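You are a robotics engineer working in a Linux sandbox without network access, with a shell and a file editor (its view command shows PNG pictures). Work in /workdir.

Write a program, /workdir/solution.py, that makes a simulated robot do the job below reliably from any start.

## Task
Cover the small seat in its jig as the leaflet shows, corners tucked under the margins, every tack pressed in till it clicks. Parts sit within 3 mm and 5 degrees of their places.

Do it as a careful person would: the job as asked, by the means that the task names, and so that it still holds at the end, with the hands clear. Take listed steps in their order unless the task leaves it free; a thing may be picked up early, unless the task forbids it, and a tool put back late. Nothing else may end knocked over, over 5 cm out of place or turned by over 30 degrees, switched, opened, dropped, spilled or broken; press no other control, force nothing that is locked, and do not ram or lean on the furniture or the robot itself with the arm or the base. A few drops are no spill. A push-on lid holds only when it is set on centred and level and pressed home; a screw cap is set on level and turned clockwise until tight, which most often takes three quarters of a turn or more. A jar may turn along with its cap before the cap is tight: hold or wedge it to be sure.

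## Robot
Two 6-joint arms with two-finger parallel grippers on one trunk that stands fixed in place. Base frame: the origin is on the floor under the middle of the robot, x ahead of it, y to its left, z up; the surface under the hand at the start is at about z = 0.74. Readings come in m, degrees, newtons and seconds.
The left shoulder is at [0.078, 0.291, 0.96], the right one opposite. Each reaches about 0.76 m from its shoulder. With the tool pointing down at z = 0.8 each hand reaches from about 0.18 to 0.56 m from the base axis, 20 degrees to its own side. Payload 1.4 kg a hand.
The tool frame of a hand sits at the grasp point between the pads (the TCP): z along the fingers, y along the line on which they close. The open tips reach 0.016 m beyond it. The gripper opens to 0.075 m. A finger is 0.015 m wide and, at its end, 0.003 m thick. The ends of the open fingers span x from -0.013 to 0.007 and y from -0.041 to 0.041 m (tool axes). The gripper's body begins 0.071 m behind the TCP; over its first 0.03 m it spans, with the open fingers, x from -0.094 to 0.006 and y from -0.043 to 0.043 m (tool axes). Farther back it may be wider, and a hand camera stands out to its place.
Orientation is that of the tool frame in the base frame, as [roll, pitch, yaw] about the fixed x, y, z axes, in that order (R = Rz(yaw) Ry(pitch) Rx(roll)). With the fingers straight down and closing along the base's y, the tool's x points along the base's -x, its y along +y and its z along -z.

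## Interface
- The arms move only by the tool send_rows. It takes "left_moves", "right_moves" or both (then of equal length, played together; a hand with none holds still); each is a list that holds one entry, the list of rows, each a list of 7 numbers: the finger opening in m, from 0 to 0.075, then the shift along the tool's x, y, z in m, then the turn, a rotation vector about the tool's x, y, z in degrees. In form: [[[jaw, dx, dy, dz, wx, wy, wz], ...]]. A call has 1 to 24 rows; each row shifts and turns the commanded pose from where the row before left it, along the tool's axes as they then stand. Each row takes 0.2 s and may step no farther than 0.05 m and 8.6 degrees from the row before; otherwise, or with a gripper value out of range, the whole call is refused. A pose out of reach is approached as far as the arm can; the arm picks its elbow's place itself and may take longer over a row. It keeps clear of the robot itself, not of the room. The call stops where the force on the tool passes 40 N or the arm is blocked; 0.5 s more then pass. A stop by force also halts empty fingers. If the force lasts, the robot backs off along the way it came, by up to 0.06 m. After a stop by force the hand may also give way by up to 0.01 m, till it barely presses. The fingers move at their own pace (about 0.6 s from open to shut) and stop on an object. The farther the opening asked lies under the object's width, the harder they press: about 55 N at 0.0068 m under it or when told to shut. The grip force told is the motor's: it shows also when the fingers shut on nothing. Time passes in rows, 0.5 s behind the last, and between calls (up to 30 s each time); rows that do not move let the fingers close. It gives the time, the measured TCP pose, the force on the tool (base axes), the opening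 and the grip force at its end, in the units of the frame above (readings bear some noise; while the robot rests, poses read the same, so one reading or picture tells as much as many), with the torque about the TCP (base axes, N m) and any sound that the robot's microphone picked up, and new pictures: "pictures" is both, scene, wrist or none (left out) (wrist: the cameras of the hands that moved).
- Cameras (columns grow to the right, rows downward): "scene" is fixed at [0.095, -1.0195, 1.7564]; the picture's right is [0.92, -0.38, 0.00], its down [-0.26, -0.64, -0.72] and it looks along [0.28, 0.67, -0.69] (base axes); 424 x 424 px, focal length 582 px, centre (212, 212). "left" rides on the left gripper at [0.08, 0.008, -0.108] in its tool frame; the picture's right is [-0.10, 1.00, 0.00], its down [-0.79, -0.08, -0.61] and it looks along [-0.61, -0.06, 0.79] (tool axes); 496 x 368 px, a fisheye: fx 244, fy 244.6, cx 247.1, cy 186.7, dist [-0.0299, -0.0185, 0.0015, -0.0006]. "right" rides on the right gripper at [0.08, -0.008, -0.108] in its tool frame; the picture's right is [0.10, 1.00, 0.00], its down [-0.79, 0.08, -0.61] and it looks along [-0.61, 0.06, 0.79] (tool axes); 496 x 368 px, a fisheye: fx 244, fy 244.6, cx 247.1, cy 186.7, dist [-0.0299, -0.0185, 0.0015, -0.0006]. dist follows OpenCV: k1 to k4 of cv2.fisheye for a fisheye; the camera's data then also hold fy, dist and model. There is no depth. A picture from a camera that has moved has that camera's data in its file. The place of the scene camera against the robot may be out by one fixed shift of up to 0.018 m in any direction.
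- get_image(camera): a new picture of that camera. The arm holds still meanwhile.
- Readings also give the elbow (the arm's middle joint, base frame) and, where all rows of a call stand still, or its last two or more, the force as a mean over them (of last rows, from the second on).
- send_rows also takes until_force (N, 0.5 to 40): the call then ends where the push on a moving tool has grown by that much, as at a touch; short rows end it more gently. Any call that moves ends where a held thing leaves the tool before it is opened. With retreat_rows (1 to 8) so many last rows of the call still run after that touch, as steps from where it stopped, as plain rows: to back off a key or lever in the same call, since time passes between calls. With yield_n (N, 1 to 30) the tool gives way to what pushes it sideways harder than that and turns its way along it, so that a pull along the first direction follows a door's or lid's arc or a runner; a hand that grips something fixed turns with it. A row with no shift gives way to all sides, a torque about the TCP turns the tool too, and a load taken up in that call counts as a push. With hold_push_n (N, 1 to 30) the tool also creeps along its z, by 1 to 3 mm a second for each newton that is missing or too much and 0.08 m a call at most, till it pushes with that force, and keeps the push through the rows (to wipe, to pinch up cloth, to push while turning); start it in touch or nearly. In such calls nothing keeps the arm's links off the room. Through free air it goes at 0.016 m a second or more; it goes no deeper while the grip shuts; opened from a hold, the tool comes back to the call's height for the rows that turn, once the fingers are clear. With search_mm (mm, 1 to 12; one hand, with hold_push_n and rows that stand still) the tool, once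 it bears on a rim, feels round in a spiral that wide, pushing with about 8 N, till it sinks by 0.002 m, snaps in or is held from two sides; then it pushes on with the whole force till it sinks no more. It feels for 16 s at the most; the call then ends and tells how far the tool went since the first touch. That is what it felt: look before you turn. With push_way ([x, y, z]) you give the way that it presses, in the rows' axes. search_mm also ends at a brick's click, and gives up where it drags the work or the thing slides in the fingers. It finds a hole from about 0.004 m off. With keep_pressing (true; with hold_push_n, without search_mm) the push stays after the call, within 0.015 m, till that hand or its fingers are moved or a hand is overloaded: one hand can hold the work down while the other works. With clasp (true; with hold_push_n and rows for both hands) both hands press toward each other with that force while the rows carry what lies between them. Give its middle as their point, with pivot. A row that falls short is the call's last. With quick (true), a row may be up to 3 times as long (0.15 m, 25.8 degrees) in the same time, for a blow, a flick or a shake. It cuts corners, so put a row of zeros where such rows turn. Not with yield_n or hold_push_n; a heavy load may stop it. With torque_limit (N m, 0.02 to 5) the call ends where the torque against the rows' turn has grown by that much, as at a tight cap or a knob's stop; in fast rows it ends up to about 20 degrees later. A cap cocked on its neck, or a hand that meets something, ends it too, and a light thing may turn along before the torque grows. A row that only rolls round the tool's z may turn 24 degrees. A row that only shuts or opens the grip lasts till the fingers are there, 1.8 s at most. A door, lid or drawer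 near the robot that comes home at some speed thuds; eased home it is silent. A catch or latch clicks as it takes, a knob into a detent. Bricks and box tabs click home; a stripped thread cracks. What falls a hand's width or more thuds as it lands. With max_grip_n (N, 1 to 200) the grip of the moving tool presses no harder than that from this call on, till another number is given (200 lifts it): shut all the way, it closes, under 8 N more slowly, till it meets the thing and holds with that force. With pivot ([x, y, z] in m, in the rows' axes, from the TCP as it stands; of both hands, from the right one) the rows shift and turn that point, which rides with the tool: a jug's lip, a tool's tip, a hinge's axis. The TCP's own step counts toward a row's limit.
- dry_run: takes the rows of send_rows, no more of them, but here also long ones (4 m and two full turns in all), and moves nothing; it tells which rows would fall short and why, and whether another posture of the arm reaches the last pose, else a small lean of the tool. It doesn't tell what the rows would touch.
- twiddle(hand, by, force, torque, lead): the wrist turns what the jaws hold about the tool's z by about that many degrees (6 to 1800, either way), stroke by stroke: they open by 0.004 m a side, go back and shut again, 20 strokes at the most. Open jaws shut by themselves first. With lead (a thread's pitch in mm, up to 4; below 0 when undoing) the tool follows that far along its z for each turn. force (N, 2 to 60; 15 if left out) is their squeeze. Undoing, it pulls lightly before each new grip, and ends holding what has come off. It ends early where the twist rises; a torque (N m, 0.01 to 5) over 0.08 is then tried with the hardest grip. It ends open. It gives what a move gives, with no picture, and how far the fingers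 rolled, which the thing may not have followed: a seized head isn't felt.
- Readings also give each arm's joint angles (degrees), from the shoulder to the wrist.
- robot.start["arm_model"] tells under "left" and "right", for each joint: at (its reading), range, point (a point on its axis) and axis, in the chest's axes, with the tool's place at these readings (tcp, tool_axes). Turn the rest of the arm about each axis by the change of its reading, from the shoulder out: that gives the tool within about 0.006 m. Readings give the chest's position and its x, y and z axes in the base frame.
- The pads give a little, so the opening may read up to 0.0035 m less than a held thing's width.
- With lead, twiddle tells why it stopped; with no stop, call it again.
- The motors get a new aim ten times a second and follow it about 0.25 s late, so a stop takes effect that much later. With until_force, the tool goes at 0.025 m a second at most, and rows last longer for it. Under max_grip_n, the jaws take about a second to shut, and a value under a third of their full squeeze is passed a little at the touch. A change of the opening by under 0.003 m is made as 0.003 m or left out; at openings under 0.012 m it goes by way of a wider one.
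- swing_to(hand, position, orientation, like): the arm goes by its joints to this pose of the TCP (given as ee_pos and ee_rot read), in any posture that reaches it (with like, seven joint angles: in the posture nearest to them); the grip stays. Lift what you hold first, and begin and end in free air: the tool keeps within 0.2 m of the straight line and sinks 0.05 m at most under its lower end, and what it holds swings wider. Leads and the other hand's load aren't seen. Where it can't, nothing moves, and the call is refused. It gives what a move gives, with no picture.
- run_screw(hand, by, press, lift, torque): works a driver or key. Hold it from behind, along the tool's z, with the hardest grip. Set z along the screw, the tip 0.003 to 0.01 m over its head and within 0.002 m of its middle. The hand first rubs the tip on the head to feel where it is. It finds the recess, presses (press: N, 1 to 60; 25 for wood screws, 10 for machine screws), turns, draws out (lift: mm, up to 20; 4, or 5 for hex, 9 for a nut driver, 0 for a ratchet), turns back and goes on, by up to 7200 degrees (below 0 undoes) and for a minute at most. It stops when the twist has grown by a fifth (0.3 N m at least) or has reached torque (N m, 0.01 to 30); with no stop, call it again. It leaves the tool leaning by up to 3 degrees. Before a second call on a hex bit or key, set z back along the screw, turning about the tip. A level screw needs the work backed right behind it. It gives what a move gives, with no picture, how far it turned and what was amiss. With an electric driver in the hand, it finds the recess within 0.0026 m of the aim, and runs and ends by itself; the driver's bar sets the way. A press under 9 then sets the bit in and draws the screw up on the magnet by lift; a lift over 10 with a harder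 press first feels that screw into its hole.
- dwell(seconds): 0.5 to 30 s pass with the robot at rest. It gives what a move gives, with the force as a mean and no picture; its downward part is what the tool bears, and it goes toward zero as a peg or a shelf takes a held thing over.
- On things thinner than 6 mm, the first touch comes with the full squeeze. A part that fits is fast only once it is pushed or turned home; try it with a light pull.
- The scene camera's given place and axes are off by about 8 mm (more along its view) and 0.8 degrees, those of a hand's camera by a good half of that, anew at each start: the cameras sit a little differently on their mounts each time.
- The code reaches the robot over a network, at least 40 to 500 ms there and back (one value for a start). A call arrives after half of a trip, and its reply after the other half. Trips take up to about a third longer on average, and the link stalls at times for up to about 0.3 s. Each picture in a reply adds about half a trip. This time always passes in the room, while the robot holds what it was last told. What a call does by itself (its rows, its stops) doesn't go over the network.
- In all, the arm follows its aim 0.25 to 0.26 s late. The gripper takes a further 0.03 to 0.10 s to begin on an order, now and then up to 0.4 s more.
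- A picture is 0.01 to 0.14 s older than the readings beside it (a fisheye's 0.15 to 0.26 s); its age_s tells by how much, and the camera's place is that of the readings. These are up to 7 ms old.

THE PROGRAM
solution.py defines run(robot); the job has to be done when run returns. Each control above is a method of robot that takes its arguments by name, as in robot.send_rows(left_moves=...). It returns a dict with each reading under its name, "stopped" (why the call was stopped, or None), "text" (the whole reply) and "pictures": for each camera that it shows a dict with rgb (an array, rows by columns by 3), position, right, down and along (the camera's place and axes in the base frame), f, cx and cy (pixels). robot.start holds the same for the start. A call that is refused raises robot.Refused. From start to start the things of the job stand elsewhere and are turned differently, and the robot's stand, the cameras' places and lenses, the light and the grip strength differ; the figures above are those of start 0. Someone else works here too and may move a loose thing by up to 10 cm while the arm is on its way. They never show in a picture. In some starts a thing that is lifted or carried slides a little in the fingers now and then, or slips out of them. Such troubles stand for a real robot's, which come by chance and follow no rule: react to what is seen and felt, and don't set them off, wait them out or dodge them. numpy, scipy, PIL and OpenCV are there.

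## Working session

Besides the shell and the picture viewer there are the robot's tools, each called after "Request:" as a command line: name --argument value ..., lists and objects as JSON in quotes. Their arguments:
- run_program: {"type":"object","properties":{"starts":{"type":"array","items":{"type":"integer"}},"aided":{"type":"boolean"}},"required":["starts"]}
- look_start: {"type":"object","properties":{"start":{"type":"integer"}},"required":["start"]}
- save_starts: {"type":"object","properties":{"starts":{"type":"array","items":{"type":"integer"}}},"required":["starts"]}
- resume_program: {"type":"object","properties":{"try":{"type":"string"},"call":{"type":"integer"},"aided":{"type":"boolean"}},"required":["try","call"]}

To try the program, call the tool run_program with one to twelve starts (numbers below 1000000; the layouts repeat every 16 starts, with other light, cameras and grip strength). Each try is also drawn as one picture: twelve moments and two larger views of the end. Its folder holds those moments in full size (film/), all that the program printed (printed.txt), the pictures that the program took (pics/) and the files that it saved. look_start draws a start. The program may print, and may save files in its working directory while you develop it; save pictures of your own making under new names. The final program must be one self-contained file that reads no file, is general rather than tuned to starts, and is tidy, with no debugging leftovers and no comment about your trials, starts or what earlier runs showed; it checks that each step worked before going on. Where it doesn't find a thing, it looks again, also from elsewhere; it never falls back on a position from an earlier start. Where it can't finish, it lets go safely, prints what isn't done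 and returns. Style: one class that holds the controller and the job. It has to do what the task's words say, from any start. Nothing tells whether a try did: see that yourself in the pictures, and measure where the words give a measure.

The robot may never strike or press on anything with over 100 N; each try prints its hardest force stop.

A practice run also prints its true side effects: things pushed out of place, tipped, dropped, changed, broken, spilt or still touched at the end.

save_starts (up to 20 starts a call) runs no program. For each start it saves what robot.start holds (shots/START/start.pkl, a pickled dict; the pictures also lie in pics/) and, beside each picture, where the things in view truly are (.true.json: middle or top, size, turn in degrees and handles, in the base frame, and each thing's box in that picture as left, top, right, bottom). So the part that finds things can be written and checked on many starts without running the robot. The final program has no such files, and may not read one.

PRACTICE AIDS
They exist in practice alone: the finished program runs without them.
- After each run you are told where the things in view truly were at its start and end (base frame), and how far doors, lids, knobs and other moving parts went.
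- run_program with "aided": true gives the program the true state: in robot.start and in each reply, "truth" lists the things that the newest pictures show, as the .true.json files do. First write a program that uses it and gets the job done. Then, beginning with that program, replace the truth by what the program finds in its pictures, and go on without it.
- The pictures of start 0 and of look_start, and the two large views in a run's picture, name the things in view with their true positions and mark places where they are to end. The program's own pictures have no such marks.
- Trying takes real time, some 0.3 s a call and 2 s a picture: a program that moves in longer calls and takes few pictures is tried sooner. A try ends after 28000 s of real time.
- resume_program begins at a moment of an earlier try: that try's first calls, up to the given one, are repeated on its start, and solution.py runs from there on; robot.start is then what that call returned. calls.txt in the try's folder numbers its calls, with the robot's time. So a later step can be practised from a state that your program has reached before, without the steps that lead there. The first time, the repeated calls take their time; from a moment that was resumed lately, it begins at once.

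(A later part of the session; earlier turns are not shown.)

```bash
cd /workdir && sed -n 860,1250p core.py
```

```text
        """Whether a tack's head would have its colour; linen in the shade is as dark, but grey."""
        points = head + np.vstack([0.002 * CIRCLE, 0.0045 * CIRCLE]) @ view.rot.T[:2]
        return np.percentile(sample(view.brown, project(view, points)), 70) > 0.055

    def ground_under(self, point):
        """The height of what a tack would rest on at a place."""
        boxes = np.array(FIXTURES)
        over = (boxes[:, 0:4:2] < point[:2]).all(1) & (boxes[:, 1:4:2] > point[:2]).all(1)
        return boxes[over, 5].max(initial=TABLE)

    def fit_tack(self, view, pixel, like=None):
        """The tack at a pixel that best explains a picture: lying, standing in a rack or, less likely, upside down."""
        found = []
        grounds = (RIM,) if self.ground_under(on_level(view, pixel, RIM)) == RIM else (0., TABLE, RACK_HOLES[0, 2])
        for ground in grounds if like is None else (like.ground,):
            start = on_level(view, pixel, ground + 0.006)
            if like is None and ground not in [self.ground_under(start + np.r_[0.007 * way, 0]) for way in CIRCLE[::4]]:
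                continue
            patch = self.patch(view, start)
            if patch.seen < 0.3:
                continue

            def place(poses):
                rise = np.radians(poses[:, 3])
                height = ground + HEAD_RADIUS * np.abs(np.cos(rise)) + HEAD_HALF * np.abs(np.sin(rise))
                heads = start + np.c_[poses[:, :2], 0 * rise] + np.outer((height - start[2]) / patch.ray[2], patch.ray)
                return heads, tack_axis(poses[:, 2], poses[:, 3])

            shifts = (0, 0.0035, -0.0035)
            kinds = [list(product(shifts, shifts, range(0, 360, 20), [0])), [(0, 0, 0, 90)]]
            if like is not None:
                kinds = [[(0, 0, bearing(like.axis), np.degrees(np.arcsin(like.axis[2])).round())]]
            elif np.linalg.norm(RACK_HOLES[:, :2] - start[:2], axis=1).min() < 0.006 and ground == RACK_HOLES[0, 2]:
                kinds = [[(0, 0, 0, -90)]]
            for poses in kinds:
                poses = np.array(poses, float)
                pose = poses[tack_match(patch, *place(poses)).argmax()]
                steps = np.diag([0.002, 0.002, 10, 10])[:2 if abs(pose[3]) > 80 else 3]
                for _ in range(16):
                    poses = pose + np.vstack([0 * pose, steps, -steps])
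                    if len(steps) > 2 and like is None:
                        poses[:, 3] = self.pin_rise(*place(poses), ground)
                    scores = tack_match(patch, *place(poses))
                    pose, steps = poses[scores.argmax()], steps * (0.5 if scores.argmax() == 0 else 1)
                    if steps[0, 0] < 0.0001:
                        break
                head, axis = (values[0] for values in place(pose[None]))
                tack = Bag(head=head, axis=axis, ground=ground, score=scores.max() + 0.1 * (pose[3] < -80), tries=0)
                if axis[2] > -0.9 and like is None:
                    tack.score -= 100 * self.misfit(tack)
                found.append(tack)
        return max(found, key=lambda tack: tack.score - 0.1 * (tack.axis[2] > 0.9), default=Bag(score=0.))

    def pin_rise(self, heads, axes, ground):
        """By how many degrees the pins of lying tacks have to slope up to clear the mat's edge."""
        level = unit(axes * [1, 1, 0])
        along = np.arange(0.006, PIN_END, 0.001)
        points = heads[:, None] + along[:, None] * level[:, None]
        over = (points[..., 0] > MAT_FRONT) & (np.abs(points[..., 1]) < MAT_SIDE)
        slopes = over * np.arctan2(PIN_RADIUS - ground - HEAD_RADIUS, along)
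        return np.degrees(slopes.max(1)).clip(0, 40) * (ground < 0)

    def misfit(self, tack):
        """How far a tack's head would be sunk into something, or would hang in the air."""
        across = unit(np.cross(tack.axis, [0.001, 0, 1]))
        rim = tack.head + HEAD_RADIUS * CIRCLE @ np.array([across, np.cross(tack.axis, across)])
        rim = np.vstack([rim + side * HEAD_HALF * tack.axis for side in (1, -1)])
        gap = box_gaps(rim, np.array(FIXTURES)).min()
        return max(abs(gap) - 0.0015, 0)

    # ---------------------------------------------------------------- keeping clear

    def shelf(self):
        """The box of the robot's own front."""
        front, _, top = self.heading.T @ (SHELF - self.origin)
        return -1, front, -1, 1, top - 0.055, top

    def obstacles(self):
        heads = [bounds([hole + (TACK_TOP - HEAD_RADIUS) * UP], HEAD_RADIUS)
                 for hole, state in zip(PLY_HOLES, self.holes) if state != 'empty']
        return np.array(sum(self.boxes.values(), []) + heads + [self.shelf()])

    def clearance(self, pos, rot, jaw, ground=None, prey=None):
        """The least gap between the hand at a pose and anything else.

        A ground that the hand is meant to graze counts less, and so does the tack that it is after, which gives way.
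        """
        balls, boxes = HAND if jaw is None else hand_balls(jaw), self.obstacles()
        points = pos + balls[:, :3] @ rot.T
        if ground is not None:
            boxes[np.abs(boxes[:, 5] - ground) < 0.0025, 5] -= 0.003
        gaps = box_gaps(points, boxes).min(1)
        for tack in self.tacks:
            if pos[2] < 0.1 and np.linalg.norm(tack.head - pos) < 0.2:
                near = tack_gaps(points, tack)
                gaps = np.minimum(gaps, np.maximum(near + 0.001, near / 4) if tack is prey else near)
        return (gaps - balls[:, 3]).min()

    def reaches(self, arm, pos, rot, rise=0.025):
        """Whether the arm gets to a pose and to one above it with some joint travel to spare."""
        for lift in {0, rise}:
            goal = self.posture(arm, pos + lift * UP, rot) if self.stretch(arm, pos + lift * UP, rot) < 0.52 else None
            if goal is None or min((goal.q - arm.low).min(), (arm.high - goal.q).min()) < 0.03:
                return False
        return True

    def stretch(self, arm, pos, rot):
        """How far the wrist would be from the shoulder at a pose."""
        wrist = self.origin + self.heading @ (pos - rot @ [0.044, 0, 0.1665]) - arm.points[0]
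        out, fingers = unit(wrist * [1, 1, 0]), self.heading @ rot[:, 2]
        return np.linalg.norm(wrist - 0.074 * unit(out * (fingers @ out) + UP * fingers[2]) - 0.02 * out - 0.041 * UP)

    def above(self, arm, pos, rot, rise):
        """A place over a pose, drawn back as far as the arm needs, or None."""
        places = (pos + [-back, 0, rise] for back in (0, 0.004, 0.01, 0.02, 0.03, 0.045))
        return next((place for place in places if self.reaches(arm, place, rot, 0)), None)

    def nearest_arms(self, point):
        place = self.origin + self.heading @ point
        return sorted(self.arms.values(), key=lambda arm: np.linalg.norm(place - arm.points[0]))

    def radial(self, arm, point):
        """The bearing of a point from the arm's foot."""
        return bearing(point - self.foot(arm))

    def vantage(self, arm, point, distance, side):
        """A free pose from which the hand's camera looks down on a point, or None."""
        for pitch, farther in ((-5, 0), (-5, 0.03), (10, 0.02), (10, 0.06), (25, 0.06), (25, 0.1), (35, 0.13)):
            for turned in (0, 30, -30, 60, -60, 90, -90):
                rot = attitude(self.radial(arm, point) + side + turned, pitch)
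                pos = point - rot @ (arm.camera_pos + (distance + farther) * np.array([-0.33, 0, 0.944]))
                if self.clearance(pos, rot, 0.06) > 0.012 and self.reaches(arm, pos, rot, 0):
                    return pos, rot
        return None

    # ---------------------------------------------------------------- moving

    def send(self, arm, rows, rest=0, **options):
        """Play rows and then so many still ones, 24 to a call."""
        rows = rows + [[float(arm.jaw)] + [0.] * 6] * rest
        for i in range(0, len(rows), 24):
            try:
                self.take(self.robot.send_rows(**{arm.side + '_moves': [rows[i:i + 24]]}, **options))
            except self.robot.Refused as refusal:
                arm.aim = arm.now.pos, arm.now.rot
                raise Trouble(f'a move was refused ({refusal})') from refusal
            if self.reply['stopped']:
                arm.aim = arm.now.pos, arm.now.rot
                break
        return self.reply

    def rows_to(self, arm, pos, rot, step):
        """Rows that take the arm's aim straight to a pose as the readings give it."""
        here, axes = arm.aim
        twist = rotvec(axes.T @ rot)
        count = int(max(np.linalg.norm(pos - here) / step, np.degrees(np.linalg.norm(twist)) / 8.4)) + 1
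        rows = []
        for _ in range(count):
            rows.append([float(v) for v in (arm.jaw, *(axes.T @ (pos - here) / count), *np.degrees(twist / count))])
            axes = axes @ turn(twist / count)
        arm.aim = pos, rot
        return rows

    def move(self, arm, *poses, step=0.03, **options):
        """Go through poses of the jig's frame in straight lines."""
        goals = [self.goal(arm, pos, rot) for pos, rot in poses]
        return self.send(arm, [row for goal in goals for row in self.rows_to(arm, goal.pos, goal.rot, step)], **options)

    def nudge(self, arm, shift, spin=(0, 0, 0), step=0.01, **options):
        """Shift and turn the aim by so much in the jig's frame."""
        pos, rot = arm.aim
        return self.send(arm, self.rows_to(arm, pos + self.heading @ shift, turn(self.heading @ spin) @ rot, step),
                         **options)

    def lag(self, arm):
        """How far the tool is from its aim, in the jig's axes."""
        return self.heading.T @ (arm.now.pos - arm.aim[0])

    def resync(self, arm):
        """In free air the tool follows its aim; where it is far off (over 1), the robot has cut the aim short."""
        off = max(np.linalg.norm(self.lag(arm)) / 0.012, np.linalg.norm(rotvec(arm.aim[1].T @ arm.now.rot)) / 0.05)
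        if off > 1:
            arm.aim = arm.now.pos, arm.now.rot
        return off

    def ease(self, arm, shift, spin, rows=2, swirl=0., **options):
        """Shift and turn the aim with a dying quiver, which keeps the joints from sticking, circling by swirl."""
        pos, rot = arm.aim
        quivering = []
        for k in range(1, rows + 8):
            share, size = min(k / rows, 1), min((rows + 7 - k) / 8, 1)
            circle = swirl * np.array([np.cos(k * 1.3), np.sin(k * 1.3), 0]) * ramp(k, rows, 0.5 * rows)
            quivering += self.rows_to(arm, pos + share * shift + circle,
                                      turn(share * spin) @ rot @ turn((-1) ** k * size * QUIVER), 0.045)
        return self.send(arm, quivering, **options)

    def steer(self, arm, pos, rot, gain=1., **options):
        """Ease the aim on by as much as the tool is off a pose, which makes up for a load's sag."""
        goal = self.goal(arm, pos, rot)
        return self.ease(arm, gain * (goal.pos - arm.now.pos), gain * rotvec(goal.rot @ arm.now.rot.T), **options)

    def close_in(self, arm, pos, rot, within=0.0008, rows=2, give=0.013):
        """Steer till the tool is at a pose, or is held up by more than it may give; the height matters least."""
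        for attempt in range(4):
            blocked = self.reply['stopped'] or self.lag(arm)[2] > give
            if blocked or np.linalg.norm((pos - self.tool(arm)[0]) * [1, 1, 0.3]) < within:
                break
            self.steer(arm, pos, rot, gain=0.7 if attempt else 1, rows=2 if attempt else rows)

    def settle(self, arm, pos, rot, within=0.0007, rows=2):
        """Go to a near pose in free air and take out what the soft joints leave over."""
        goal = self.goal(arm, pos, rot)
        self.ease(arm, goal.pos - arm.aim[0], rotvec(goal.rot @ arm.aim[1].T), rows)
        self.close_in(arm, pos, rot, within)
        if np.linalg.norm((pos - self.tool(arm)[0]) * [1, 1, 0.5]) > 0.004:
            raise Trouble(f'the {arm.side} hand doesn\'t get to its place')
        self.resync(arm)

    def raised(self, arm, pos, rot, level):
        """Joint angles for a pose lifted to a level, drawn in if it is out of reach there."""
        inward = unit((self.foot(arm) - pos) * [1, 1, 0])
        for back in (0, 0.02, 0.05, -0.03, -0.06):
            goal = self.posture(arm, np.r_[pos[:2], max(pos[2], level)] + back * inward, rot)
            if goal is not None:
                return goal.q
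        return None

    def route(self, arm, pos, rot, goal):
        """Joint angles from here to a goal, by way of the lowest level at which the hand stays clear."""
        here, axes = self.tool(arm)
        offset = self.heading @ here + self.origin - arm.now.pos, self.heading @ pos + self.origin - goal.pos
        twist = (rotvec(self.heading @ axes @ arm.now.rot.T), rotvec(self.heading @ rot @ goal.rot.T))
        best = (-np.inf, None)
        for level in (-1, 0.06, 0.09, 0.125, 0.16, 0.21):
            stops = [arm.now.q, goal.q]
            if level > 0:
                if level < min(here[2], pos[2]):
                    continue
                stops[1:1] = [self.raised(arm, p, r, level) for p, r in ((here, axes), (pos, rot)) if p[2] < level]
                if any(q is None for q in stops):
                    continue
            legs = [np.linspace(a, b, int(np.abs((b - a) * [2, 2, 1.5, 1, 1, 1]).max() / 0.13) + 2)[1:]
                    for a, b in zip(stops, stops[1:])]
            way = np.vstack([arm.now.q] + legs)
            gaps, places = [], []
            for share, q in zip(np.linspace(0, 1, len(way)), way):
                p, r = forward(arm, q)[:2]
                p = self.heading.T @ (p + (1 - share) * offset[0] + share * offset[1] - self.origin)
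                r = self.heading.T @ turn((1 - share) * twist[0] + share * twist[1]) @ r
                gaps.append(self.clearance(p, r, arm.jaw if arm.held is None else arm.width))
                places.append(p)
            gone = np.r_[0, np.cumsum(np.linalg.norm(np.diff(places, axis=0), axis=1))]
            wanted = np.minimum(0.7 * gaps[0] + 0.2 * gone, 0.7 * gaps[-1] + 0.2 * (gone[-1] - gone))
            spare = (gaps - np.minimum(wanted, 0.025 + 0.01 * (arm.held is not None)))[1:-1].min(initial=1)
            if spare > best[0] and min(gaps[1:]) > min(0, gaps[0]):
                best = (spare, legs)
                if spare > -0.001:
                    break
        if best[1] is None:
            raise Trouble(f'the {arm.side} hand has no clear way')
        return best[1]

    def travel(self, arm, pos, rot, jaw=None):
        """Go to a pose in free air, by the joints and over whatever is in the way."""
        self.resync(arm)
        goal = self.goal(arm, pos, rot)
        arm.jaw = arm.jaw if jaw is None else jaw
        rows = [[float(arm.jaw)] + [0.] * 6] * (3 if arm.held is None and arm.jaw < arm.width - 0.005 else 0)
        for leg in self.route(arm, pos, rot, goal):
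            for q in leg:
                rows += self.rows_to(arm, *forward(arm, q)[:2], 0.048)
            rows.append([float(arm.jaw)] + [0.] * 6)
        self.send(arm, rows, rest=1)
        if self.resync(arm) > 2 or self.reply['stopped']:
            raise Trouble(f'the {arm.side} arm was stopped on its way')

    def grip(self, arm, jaw, force=None, **options):
        arm.jaw = jaw
        if force is not None:
            options['max_grip_n'] = force
        self.send(arm, [], rest=1 if force is None else 4, **options)
        return arm.width

    def picture(self, arm):
        """A picture from the hand's camera, taken once the arm is at rest."""
        for _ in range(3):
            before = arm.now.q
            self.send(arm, [], rest=1, pictures='wrist')
            if np.abs(arm.now.q - before).max() < np.radians(0.25):
                break
        return self.make_view(arm, self.reply['pictures'][arm.side])

    # ---------------------------------------------------------------- finding the jig

    def park(self, arm):
        side = 1 if arm.side == 'left' else -1
        place = self.heading.T @ ([0.27, side * 0.53, 1.0] - self.origin)
        self.travel(arm, place, self.heading.T @ attitude(side * 45, 15))

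    def use(self, arm):
        """One arm works at a time; the other waits at its side."""
        if self.active is not None and self.active is not arm:
            self.park(self.active)
        self.active = arm

    def visit(self, arm, pose, jaw):
        """Take an empty hand to a pose, if there is one; tells whether it got there."""
        if pose is None:
            return False
        self.use(arm)
        try:
            self.travel(arm, *pose, jaw=jaw)
        except Trouble:
            return False
        return True

    def find_rack(self, arm):
        """Look for the arm's own rack; returns the picture, the marks of its holes and its middle in the base frame."""
        side, holes = (1, RACK_HOLES[:5]) if arm.side == 'left' else (-1, RACK_HOLES[5:])
        for x, y, z in ((0.38, 0.3, 0.97), (0.38, 0.2, 0.97), (0.38, 0.42, 0.97), (0.3, 0.3, 0.95), (0.44, 0.3, 0.94)):
            self.attempt(self.travel, arm, np.array([x, side * y, z]) - self.origin, attitude(), 0.075)
            view = self.picture(arm)
            pixels = wood_holes(view.rgb)
            seen = on_level(view, pixels, holes[0, 2])
            for inner in (holes, holes[[0, 1, 2, 4]], holes[[0, 1, 3, 4]], holes[[0, 2, 3, 4]]):
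                _, pairs, _, _ = match_pattern(inner[:, :2], seen[:, :2], np.arange(-30, 31, 2), 0.35, 0.006)
                if len(pairs) == len(inner):
                    middle = np.mean([seen[k] - inner[i] + holes[2] for i, k in pairs], 0)
                    return view, [(None, inner[i], pixels[k], 0.15) for i, k in pairs], middle + self.origin
        raise Trouble(f'the {arm.side} rack of the jig is nowhere to be seen')

    def find_jig(self):
        """Set the jig's frame by its two racks."""
        left, right = self.arms.values()
        first, second = (left, right) if left.now.pos[1] > -right.now.pos[1] else (right, left)
        self.park(second)
        found = {}
        for arm in (first, second):
            found[arm.side] = self.find_rack(arm)
            self.park(arm)
        self.heading = about_z(bearing(found['left'][2] - found['right'][2]) - 90)
        self.origin = (found['left'][2] + found['right'][2]) / 2 - self.heading @ RACK_HOLES.mean(0)
        self.boxes = {'fixtures': FIXTURES}
        for view, marks, _ in found.values():
            self.learn(view, marks)
        for flap in self.corners + self.margins:
            self.set_flap(flap, -35, 2)
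        for slab in (self.foam, self.ply):
            self.boxes[slab.name] = [bounds(slab.home + SLAB_CORNERS, 0)]

    def survey(self):
        """Show each hand's camera the jig from many sides, which tells the arm's errors."""
        for slab, side, arm in ((self.ply, -1, self.arms['right']), (self.foam, 1, self.arms['left'])):
            for x, y, z, yaw, pitch in SURVEY:
                if self.visit(arm, (np.array([x, side * y, z]), attitude(side * yaw, pitch)), 0.075):
                    view = self.picture(arm)
                    if slab.part is None:
                        self.spot_slab(view, slab, slab.home)
                    self.learn(view, self.find_marks(view))
        feet = [self.foot(arm) + self.fit[arm.params][BASE] for arm in self.arms.values()]
        self.heading = about_z(90 - bearing(feet[0] - feet[1]))
        self.origin = np.mean([arm.points[0] for arm in self.arms.values()], 0) - self.heading @ np.mean(feet, 0)
        for _ in range(4):
            self.refit(self.sightings)

    # ---------------------------------------------------------------- the foam and the ply

    def spot_slab(self, view, slab, around):
        """Seek a slab's two finger holes in a picture and give the slab a fresh pose by them."""
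        pairs = []
        for z in {slab.home[2], slab.seated, slab.seated + 0.025, slab.seated + 0.05}:
            places, scores = ring_map(view, np.r_[around[:2], z], np.eye(3)[:2], FINGER_HOLE_RADIUS, 0.15, slab.name)
            first = places[scores.argmax()]
            scores = scores * (np.abs(np.linalg.norm(places - first, axis=1) - 0.058) < 0.007)
            rough = np.array([first, places[scores.argmax()]])
            pairs += [(scores.max(), hole_pair(view, rough, lean)) for lean in LEANS if scores.max() > 0.5]
        if not pairs:
            return False
        plainness, best = max(pairs, key=lambda pair: pair[0] + pair[1].score)
        for step in (0, 4, 4, 2, 2, 1, 1):
            best = max([best] + [hole_pair(view, best.ends, best.lean + step * way) for way in CIRCLE[::4]],
                       key=lambda pair: pair.score)
        if plainness + best.score < 1.1:
            return False
        middle, rot = best.ends.mean(0), about_z(bearing((best.ends[0] - best.ends[1]) @ best.tilt) % 180 - 90)
        on_battens = on_level(view, project(view, middle), slab.home[2])
        if np.linalg.norm(on_battens - slab.home) < 0.03 and abs(middle[2] - slab.home[2]) < 0.04:
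            self.set_slab(slab, on_battens, rot, [0.015, 0.015, 0.0003, 0.002, 0.002, 0.06])
        else:
            self.set_slab(slab, middle, best.tilt @ rot, [0.02, 0.02, 0.02, 0.03, 0.03, 0.06])
        return True
```

```bash
cd /workdir && sed -n 1250,1600p core.py
```

```text
        return True

    def find_slab(self, slab, around):
        """Look for a slab where it should be, and then all along its way to the seat."""
        slab.part = None
        for place in [around, around + [-0.07, 0, 0]] + [slab.home * [0, share, 1] for share in (0, 0.5, 1, 1.3, -0.4)]:
            for arm in self.nearest_arms(place):
                if self.visit(arm, self.slab_vantage(arm, place), 0.075):
                    view = self.picture(arm)
                    found = self.spot_slab(view, slab, place)
                    self.learn(view, self.find_marks(view))
                    if found:
                        return
                    break
        raise Trouble(f'the {slab.name} is nowhere to be seen')

    def look_at(self, place):
        """Look down on a place from well above, with the working arm if it can; None if neither gets there."""
        for arm in [self.active] + self.nearest_arms(place):
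            if self.visit(arm, self.slab_vantage(arm, place), 0.075):
                return self.look(arm)
        return None

    def slab_vantage(self, arm, place):
        for pitch, distance in ((5, 0.2), (15, 0.2), (25, 0.22), (35, 0.24)):
            rot = attitude(self.radial(arm, place), pitch)
            pos = place - rot @ (arm.camera_pos + distance * np.array([-0.3, 0, 0.954]))
            if (self.clearance(pos, rot, 0.075) > 0.02 and self.stretch(arm, pos, rot) < 0.5
                    and self.reaches(arm, pos, rot, 0)):
                return pos, rot
        return None

    def slab_pose(self, arm, slab, held, place, least=0., steepest=20):
        """The tool's pose that has a held slab's lowest edge at a place's height, as level as the reach allows."""
        for tilt in np.radians(np.arange(0, steepest + 1, 2)):
            axes = turn([0, -tilt, 0])
            rot = axes @ held.rot.T
            pos = place + max(slab.half[0] * np.sin(tilt), least) * UP + slab.thickness * axes[:, 2] - rot @ held.pos
            if self.stretch(arm, pos, rot) < 0.508:
                return pos, rot
        return None, None

    def plan_carry(self, slab, place, drop):
        """The arm, the slab's pose in its tool's axes and how far the slab is to drop at a place; or None."""
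        middle, axes = self.fit[slab.part][:3], turn(self.fit[slab.part][3:])
        ways = [(abs(pitch - 25) / 6 + abs(roll) / 5 + tilt / 3 + more / 0.008 + (arm is not self.active) / 2,
                 arm.side, pitch, roll, tilt, drop + more)
                for arm in self.arms.values() for pitch in (0, 10, 18, 25, 28, 31, 33)
                for roll in range(-6, 7, 3) for tilt in (0, 4, 8, 10) for more in (0, 0.008)]
        for _, side, pitch, roll, tilt, fall in sorted(ways):
            arm, (offset, rot) = self.arms[side], slab_hold(pitch, roll, slab.depth)
            held = Bag(pos=-rot.T @ offset, rot=rot.T)
            poses = [(middle + axes @ offset, axes @ rot), self.slab_pose(arm, slab, held, place, fall, tilt),
                     self.slab_pose(arm, slab, held, np.r_[place[:2], CARRY], 0, tilt + 8)]
            if all(pos is not None and self.reaches(arm, pos, rot, 0) and self.clearance(pos, rot, None) > 0.002
                   for pos, rot in poses):
                return arm, held, fall
        return None

    def take_slab(self, arm, slab, held):
        """Put the fingertips into a slab's two holes and pinch the web between them."""
        def grasp(rise):
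            rot = turn(self.fit[slab.part][3:]) @ held.rot.T
            return self.above(arm, self.fit[slab.part][:3] - rot @ held.pos, rot, rise), rot

        self.travel(arm, *grasp(0.055), jaw=0.075)
        if sum(mark[0] == slab.part for mark in self.look(arm).marks) < 2:
            raise Trouble(f'the {slab.name} isn\'t where it was')
        arm.jaw = 0.054
        self.settle(arm, *grasp(slab.depth + 0.007), within=0.001, rows=4)
        self.steer(arm, *grasp(0), rows=4)
        if self.tool(arm)[0][2] > grasp(0)[0][2] + 0.005:
            raise Trouble(f'the fingers don\'t go into the {slab.name}\'s holes')
        if not 0.018 < self.grip(arm, 0, slab.squeeze) < 0.05:
            raise Trouble(f'the fingers don\'t get hold of the {slab.name}')

    def check_hold(self, arm, name, least):
        if arm.width < least or self.reply['stopped']:
            raise Trouble(f'the {name} has left the fingers')

    def see_held_slab(self, arm, slab, held):
        """Measure how a slab hangs in the fingers."""
        self.check_hold(arm, slab.name, 0.015)
        view = self.picture(arm)
        pos, rot = view.tool_pos, view.tool_rot
        fit = outline_fit(view, slab, pos + rot @ held.pos, rot @ held.rot)
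        self.note(arm, 'held', fit)
        if fit is not None:
            shift, spin = rot.T @ (fit[0] - pos) - held.pos, rotvec(rot.T @ fit[1] @ held.rot.T)
            trust = 1 if np.linalg.norm(shift) > 0.003 else 0.6
            held.pos, held.rot = held.pos + trust * shift, turn(trust * spin) @ held.rot

    def lift_slab(self, arm, slab, held):
        """Raise a slab over the flaps, out from under a margin if it lies close to the seat, and level it."""
        _, y, top = self.fit[slab.part][:3]
        aside = np.clip(0.286 - abs(y), 0, 0.025) * np.sign(y) * (abs(y) > 0.2 and top < RIM)
        slab.part = None
        self.boxes.pop(slab.name)
        pos, rot = self.tool(arm)
        steps = ((0, 0.012), (aside, 0.022), (aside, max(CARRY + slab.thickness - top, 0.022)))
        places = [self.above(arm, pos + [0, shift, 0], rot, rise) for shift, rise in steps]
        if any(place is None for place in places):
            places = [self.above(arm, pos, rot, rise) for _, rise in steps]
        self.move(arm, *((place, rot) for place in places), step=0.015)
        self.see_held_slab(arm, slab, held)
        self.resync(arm)
        pos, rot = self.tool(arm)
        corners = pos + (held.pos + (SLAB_CORNERS - slab.thickness * UP) @ held.rot.T) @ rot.T
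        if corners[:, 2].min() < CARRY - 0.014:
            level = self.slab_pose(arm, slab, held, np.r_[corners.mean(0)[:2] - [0.01, 0], CARRY])
            if level[0] is not None and self.reaches(arm, *level, 0):
                self.steer(arm, *level, rows=4)
                self.see_held_slab(arm, slab, held)

    def carry_slab(self, slab, place, drop):
        """Take a slab by its finger holes and let it down at a place, or first where the other arm can get at it."""
        plan = self.plan_carry(slab, place, drop)
        if plan is None:
            place = slab.halfway
            plan = self.plan_carry(slab, place, 0.002)
        if plan is None:
            raise Trouble(f'neither arm can carry the {slab.name} from where it lies')
        arm, held, drop = plan
        self.use(arm)
        self.note(arm, 'plan', arm.side, np.degrees(np.arcsin(held.rot[2, :2])), drop, place)
        self.take_slab(arm, slab, held)
        start = self.tool(arm)
        self.lift_slab(arm, slab, held)

        def over(height, least=0.):
            return self.slab_pose(arm, slab, held, np.r_[place[:2], height], least)

        across = over(CARRY - self.lag(arm)[2] - 0.004)
        if across[0] is None:
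            self.move(arm, (start[0] + 0.005 * UP, start[1]), step=0.015)
            raise Trouble(f'the {slab.name} hangs askew')
        self.move(arm, across, step=0.025)
        self.see_held_slab(arm, slab, held)
        self.steer(arm, *over(CARRY - 0.012))
        self.see_held_slab(arm, slab, held)
        self.close_in(arm, *over(RIM + 0.008), rows=6, give=0.006)
        self.check_hold(arm, slab.name, 0.015)
        self.note(arm, 'entry', over(RIM + 0.008)[0])
        self.steer(arm, *over(place[2] - 0.001, drop), rows=12, swirl=0.0008)
        if not drop and not self.reply['stopped']:
            self.ease(arm, self.goal(arm, *over(place[2] - 0.001)).pos - arm.aim[0], np.zeros(3), rows=16, swirl=0.002)
        self.note(arm, 'down')

    def let_go(self, arm, jaw, rise=0.04):
        """Open the fingers and draw the hand up."""
        self.grip(arm, jaw)
        self.draw_up(arm, rise)

    def draw_up(self, arm, rise):
        pos, rot = self.tool(arm)
        if np.linalg.norm(self.lag(arm)) > 0.008:
            self.send(arm, self.rows_to(arm, arm.now.pos, arm.now.rot, 0.012))
        if pos[2] < 0.12:
            place = self.above(arm, pos, rot, rise)
            self.nudge(arm, rise * UP if place is None else place - pos, step=0.012)

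    def seat_slab(self, slab):
        """Bring a slab into the seat. If it keeps lying high, it is taken out and the linen is spread again."""
        around, lowerings = slab.home, 0
        for _ in range(14):
            if slab.part is None:
                self.find_slab(slab, around)
            pose = self.fit[slab.part]
            self.note(self.active, 'found', pose)
            low = pose[2] < slab.seated + 0.004
            if low and np.linalg.norm(pose[:2]) < 0.0028 and np.abs(pose[3:]).max() < 0.04:
                self.boxes.pop(slab.name)
                self.floor = slab.seated
                return
            around = pose[:3].copy()
            try:
                if lowerings < 2 or low and abs(pose[1]) < 0.05:
                    self.carry_slab(slab, self.floor * UP, slab.drop)
                    lowerings += abs(self.tool(self.active)[0][1]) < 0.05
                elif abs(pose[1]) < 0.24:
                    self.carry_slab(slab, slab.halfway, 0.002)
                else:
                    lowerings = 0
                    for flap in self.margins + self.corners:
                        self.attempt(self.spread, flap)
                    continue
            except Trouble as trouble:
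                print(f'{trouble}; looking again')
            if slab.part is None:
                around = np.r_[self.tool(self.active)[0][:2], slab.seated]
                for flap in self.corners + self.margins:
                    self.set_flap(flap, -47, 9)
            slab.part = None
            self.let_go(self.active, 0.053)
            self.loosen()
        raise Trouble(f'the {slab.name} doesn\'t sit in the middle of the seat')

    # ---------------------------------------------------------------- the corners and the margins

    def plan_sweep(self, flap, sense):
        """The arm, the tool's axes and the way for shut fingers that sweep a flap in and lay it flat (sense 1), or out.

        Fingers that overhang the flap or point at its hinge tend to jam it.
        """
        ways, push = [], sense * flap.inward
        for arm in self.arms.values():
            radial = self.radial(arm, flap.pivot)
            for turned, pitch, roll in product(range(-120, 121, 15), SWEEP_PITCHES, (0, 15, -15)):
                rot = attitude(radial + turned, pitch, roll)
                points = SHUT_FINGERS @ rot.T
                height, ahead = points[:, 2] - points[:, 2].min(), points @ push
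                edge, higher = (np.where(height < limit, ahead, -1).argmax() for limit in (0.009, 0.025))
                overhang = np.degrees(np.arctan((ahead[higher] - ahead[edge]) / 0.016))
                cost = (max(overhang, 8) / 12 + 5 * max(rot[:, 2] @ flap.inward + 0.25 * (sense < 0), 0)
                        + abs(turned) / 90 + abs(roll) / 30 + abs(pitch - 12) / 60 + (arm is not self.active) / 2)
                ways.append((cost, arm, rot, points[edge], points[height.argmin()], overhang))
        for _, arm, rot, edge, tip, overhang in sorted(ways, key=lambda way: way[0]):
            reach = 0.0315 - 0.002 * (overhang > 30) - 0.001 * min(flap.tries, 2) - 0.003 * (sense < 0)
            angles = np.linspace(-70 if overhang < 25 else -60, 15, 6) if sense > 0 else np.linspace(100, -35, 9)
            sweep = [(0.047, angles[0] + 20 * (sense < 0))] + [(reach, angle) for angle in angles]
            for along in (0,) if not len(flap.eyelets) else (0.03, -0.03, flap.half - 0.017, 0.017 - flap.half):
                hinge = flap.pivot + along * flap.axis
                way = [hinge + radius * turn(np.radians(angle) * flap.axis) @ UP - edge for radius, angle in sweep]
                if sense > 0:
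                    way += [hinge + 0.016 * flap.inward + 0.013 * UP - tip, hinge + 0.022 * flap.inward - tip]
                way = [np.maximum(pos, [-1, -1, self.floor + 0.001 - tip[2]]) for pos in way]
                way.insert(0, way[0] + (0.03 if sense > 0 else 0.06) * UP)
                if (all(self.stretch(arm, pos, rot) < 0.506 for pos in way)
                        and all(self.clearance(pos + 0.002 * UP, rot, 0., RIM) > 0.0028 for pos in way if sense > 0)
                        and all(self.clearance(pos, rot, None) > 0.002 for pos in way)
                        and all(self.reaches(arm, way[k], rot, 0) for k in (0, 1, -1))):
                    return arm, rot, way
        raise Trouble(f'neither hand can get at the {flap.name}')

    def sweep(self, flap, sense):
        box = self.boxes.pop(flap.name, [])
        arm, rot, way = self.plan_sweep(flap, sense)
        self.use(arm)
        self.note(arm, 'fold', flap.name, arm.side, np.round(way[1], 3), np.round(rot[:, 2], 2), np.round(rot[:, 0], 2))
        self.boxes[flap.name] = box
        self.travel(arm, way[0], rot, jaw=0.)
        self.settle(arm, way[1], rot, within=0.002, rows=4)
        self.move(arm, *((pos, rot) for pos in way[2:]), step=0.006)
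        return arm

    def spread(self, flap):
        """Turn a flap back out, in case a slab has brushed it in."""
        self.set_flap(flap, 0, 45)
        flap.part = None
        self.draw_up(self.sweep(flap, -1), 0.03)
        self.set_flap(flap, -47, 9)

    def fold(self, flap):
        """Sweep a flap in from outside and press it down on the ply."""
        arm = self.sweep(flap, 1)
        self.nudge(arm, -0.004 * UP, rest=1)
        self.nudge(arm, 0.03 * UP)
        self.set_flap(flap, 91.3, 1.5)
        self.boxes.pop(flap.name)

    def lies_flat(self, view, flap):
        """Whether a margin's eyelets show flat on the ply, or a corner's linen covers it."""
        if len(flap.eyelets):
            return sum(mark[0] == flap.part for mark in view.marks) >= 2
        pixels = project(view, [flap.pivot + inward * flap.inward + along * flap.axis
                                for inward in (0.018, 0.022, 0.026) for along in (-0.003, 0, 0.003)])
        shares = looks_like('linen', view, sample(view.rgb, pixels)) * sample(view.free, pixels)
        self.note(self.active, 'corner', flap.name, shares.mean())
        return shares.mean() > 0.7

    def fold_flaps(self, flaps):
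        for _ in range(4):
            for flap in flaps:
                try:
                    self.fold(flap)
                except Trouble as trouble:
                    print(f'{trouble}; trying again')
                    self.let_go(self.active, 0.)
                    self.set_flap(flap, 91.3, 1.5)
                flap.tries += 1
            self.loosen()
            for place in [np.array([0.01, 0, RIM])] + [flap.pivot + 0.02 * flap.inward for flap in flaps]:
                view = self.look_at(place) if flaps else None
                flaps = [flap for flap in flaps if view is None or not self.lies_flat(view, flap)]
            if not flaps:
                return
            for flap in flaps:
                self.set_flap(flap, 0, 45)
                flap.part = None
        raise Trouble(f'the {flaps[0].name} doesn\'t stay down')

    # ---------------------------------------------------------------- tacks

    def grasps(self, tack):
        """Ways to take a tack, each with its merit: across the head, by the pin or end to end."""
        if abs(tack.axis[2]) > 0.85:
            yaws = range(-165, 181, 15)
            ways = list(product(['head'], yaws, [0], [(0.028, 0, 0), (0.022, 0, 0), (0.028, -0.004, 0)]))
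            ways += product(['pin'] if tack.axis[2] > 0 else [], yaws, [0.0135], [(0.018, 0, 0)])
        else:
            yaws = bearing(tack.axis) + np.array([0, 180])
            jaws = [(0.028, 0, 0)] + [(0.022, 0, aside) for aside in (0, 0.002, -0.002, 0.0035, -0.0035, 0.005, -0.005)]
            ways = list(product(['head'], yaws, (0, 0.003, -0.003), jaws))
            ways += product(['pin'], yaws, (0.012, 0.015, 0.018), [(0.014, 0, 0), (0.009, 0, 0)])
            ways += product(['ends'], yaws + 90, [0.007], [(0.032, ahead, 0) for ahead in (0, 0.003, -0.003)])
        for kind, yaw, along, (jaw, ahead, aside) in ways:
            point = tack.head + along * tack.axis + about_z(yaw) @ [ahead, aside, 0]
            depth = min(0.0045 if kind == 'pin' else 0.006, point[2] - tack.ground - 0.0012)
            for pitch in PITCHES:
                rot = attitude(yaw, pitch)
                pos = point - rot @ [-0.002 + 0.005 * np.sin(np.radians(pitch)), 0, 0.013]
                pos[2] = point[2] - depth + finger_extent(rot, -UP)
                gap = self.clearance(pos, rot, jaw, tack.ground, tack)
                if gap > -0.001 - 0.0004 * min(tack.tries, 3):
                    merit = (1000 * min(gap, 0.0035) - {'head': 0, 'pin': 1.2, 'ends': 1.5}[kind] - abs(pitch - 5) / 60
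                             - 150 * (abs(along) * (kind == 'head') + abs(ahead)) - 50 * abs(aside) + 20 * jaw)
                    yield Bag(kind=kind, pos=pos, rot=rot, jaw=jaw, yaw=yaw, pitch=pitch, merit=merit)

    def steep_grasp(self, arm, tack):
        """A grasp from which the hand can go on to hold the tack pin down over the seat, or None."""
        if tack.axis[2] < -0.9:
            grasps = [grasp for grasp in self.grasps(tack) if grasp.pitch > 45]
            grasps.sort(key=lambda grasp: abs(wrap(grasp.yaw - self.radial(arm, tack.head))) / 60 - grasp.merit)
            return next((grasp for grasp in grasps if self.reaches(arm, grasp.pos, grasp.rot)), None)
        if abs(tack.axis[2]) > 0.1 or tack.ground > 0:
            return None
        rot = attitude(bearing(-tack.axis), -STEEP)
        pos = tack.head + tack.axis * (0.0055 - finger_extent(rot, tack.axis))
        pos[2] = tack.ground + 0.0015 + finger_extent(rot, -UP)
        if self.clearance(pos, rot, 0.027, tack.ground) > 0.002 and self.reaches(arm, pos, rot):
            return Bag(kind='head', pos=pos, rot=rot, jaw=0.027)
        return None

    def lay_bys(self, arm, start):
        """Free places on the mat, the handiest first, where a tack would lie right for an arm's steep grasp.

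        With no arm named, the tack may lie any way.
        """
        spots = [np.array([x, y, HEAD_RADIUS]) for x in (-0.16, -0.18, -0.09) for y in np.arange(-0.42, 0.43, 0.03)]
        spots.sort(key=lambda spot: np.linalg.norm(spot) + 0.5 * np.linalg.norm(spot - start) + 0.1 * (spot[0] < -0.17))
        for head in spots:
            near = min([np.linalg.norm(tack.head - head) for tack in self.tacks], default=1)
            if near < 0.04 or box_gaps(head[None], self.obstacles()[2:]).min() < 0.022:
                continue
            yaws = np.arange(-133, 134, 7) if arm else np.array([90, -90, 45, -45, 135, -135])
            if arm:
                suits = [all(self.steep_grasp(arm, Bag(head=head + [shift, 0, 0], axis=tack_axis(yaw, 0), ground=0.))
                             for shift in (0.005, -0.005)) for yaw in yaws]
                leeway = distance_transform_cdt(np.r_[False, suits, False])[1:-1]
                yaws = [yaws[k] for k in np.argsort(-leeway) if leeway[k] > 1][:4]
            for yaw in yaws:
```

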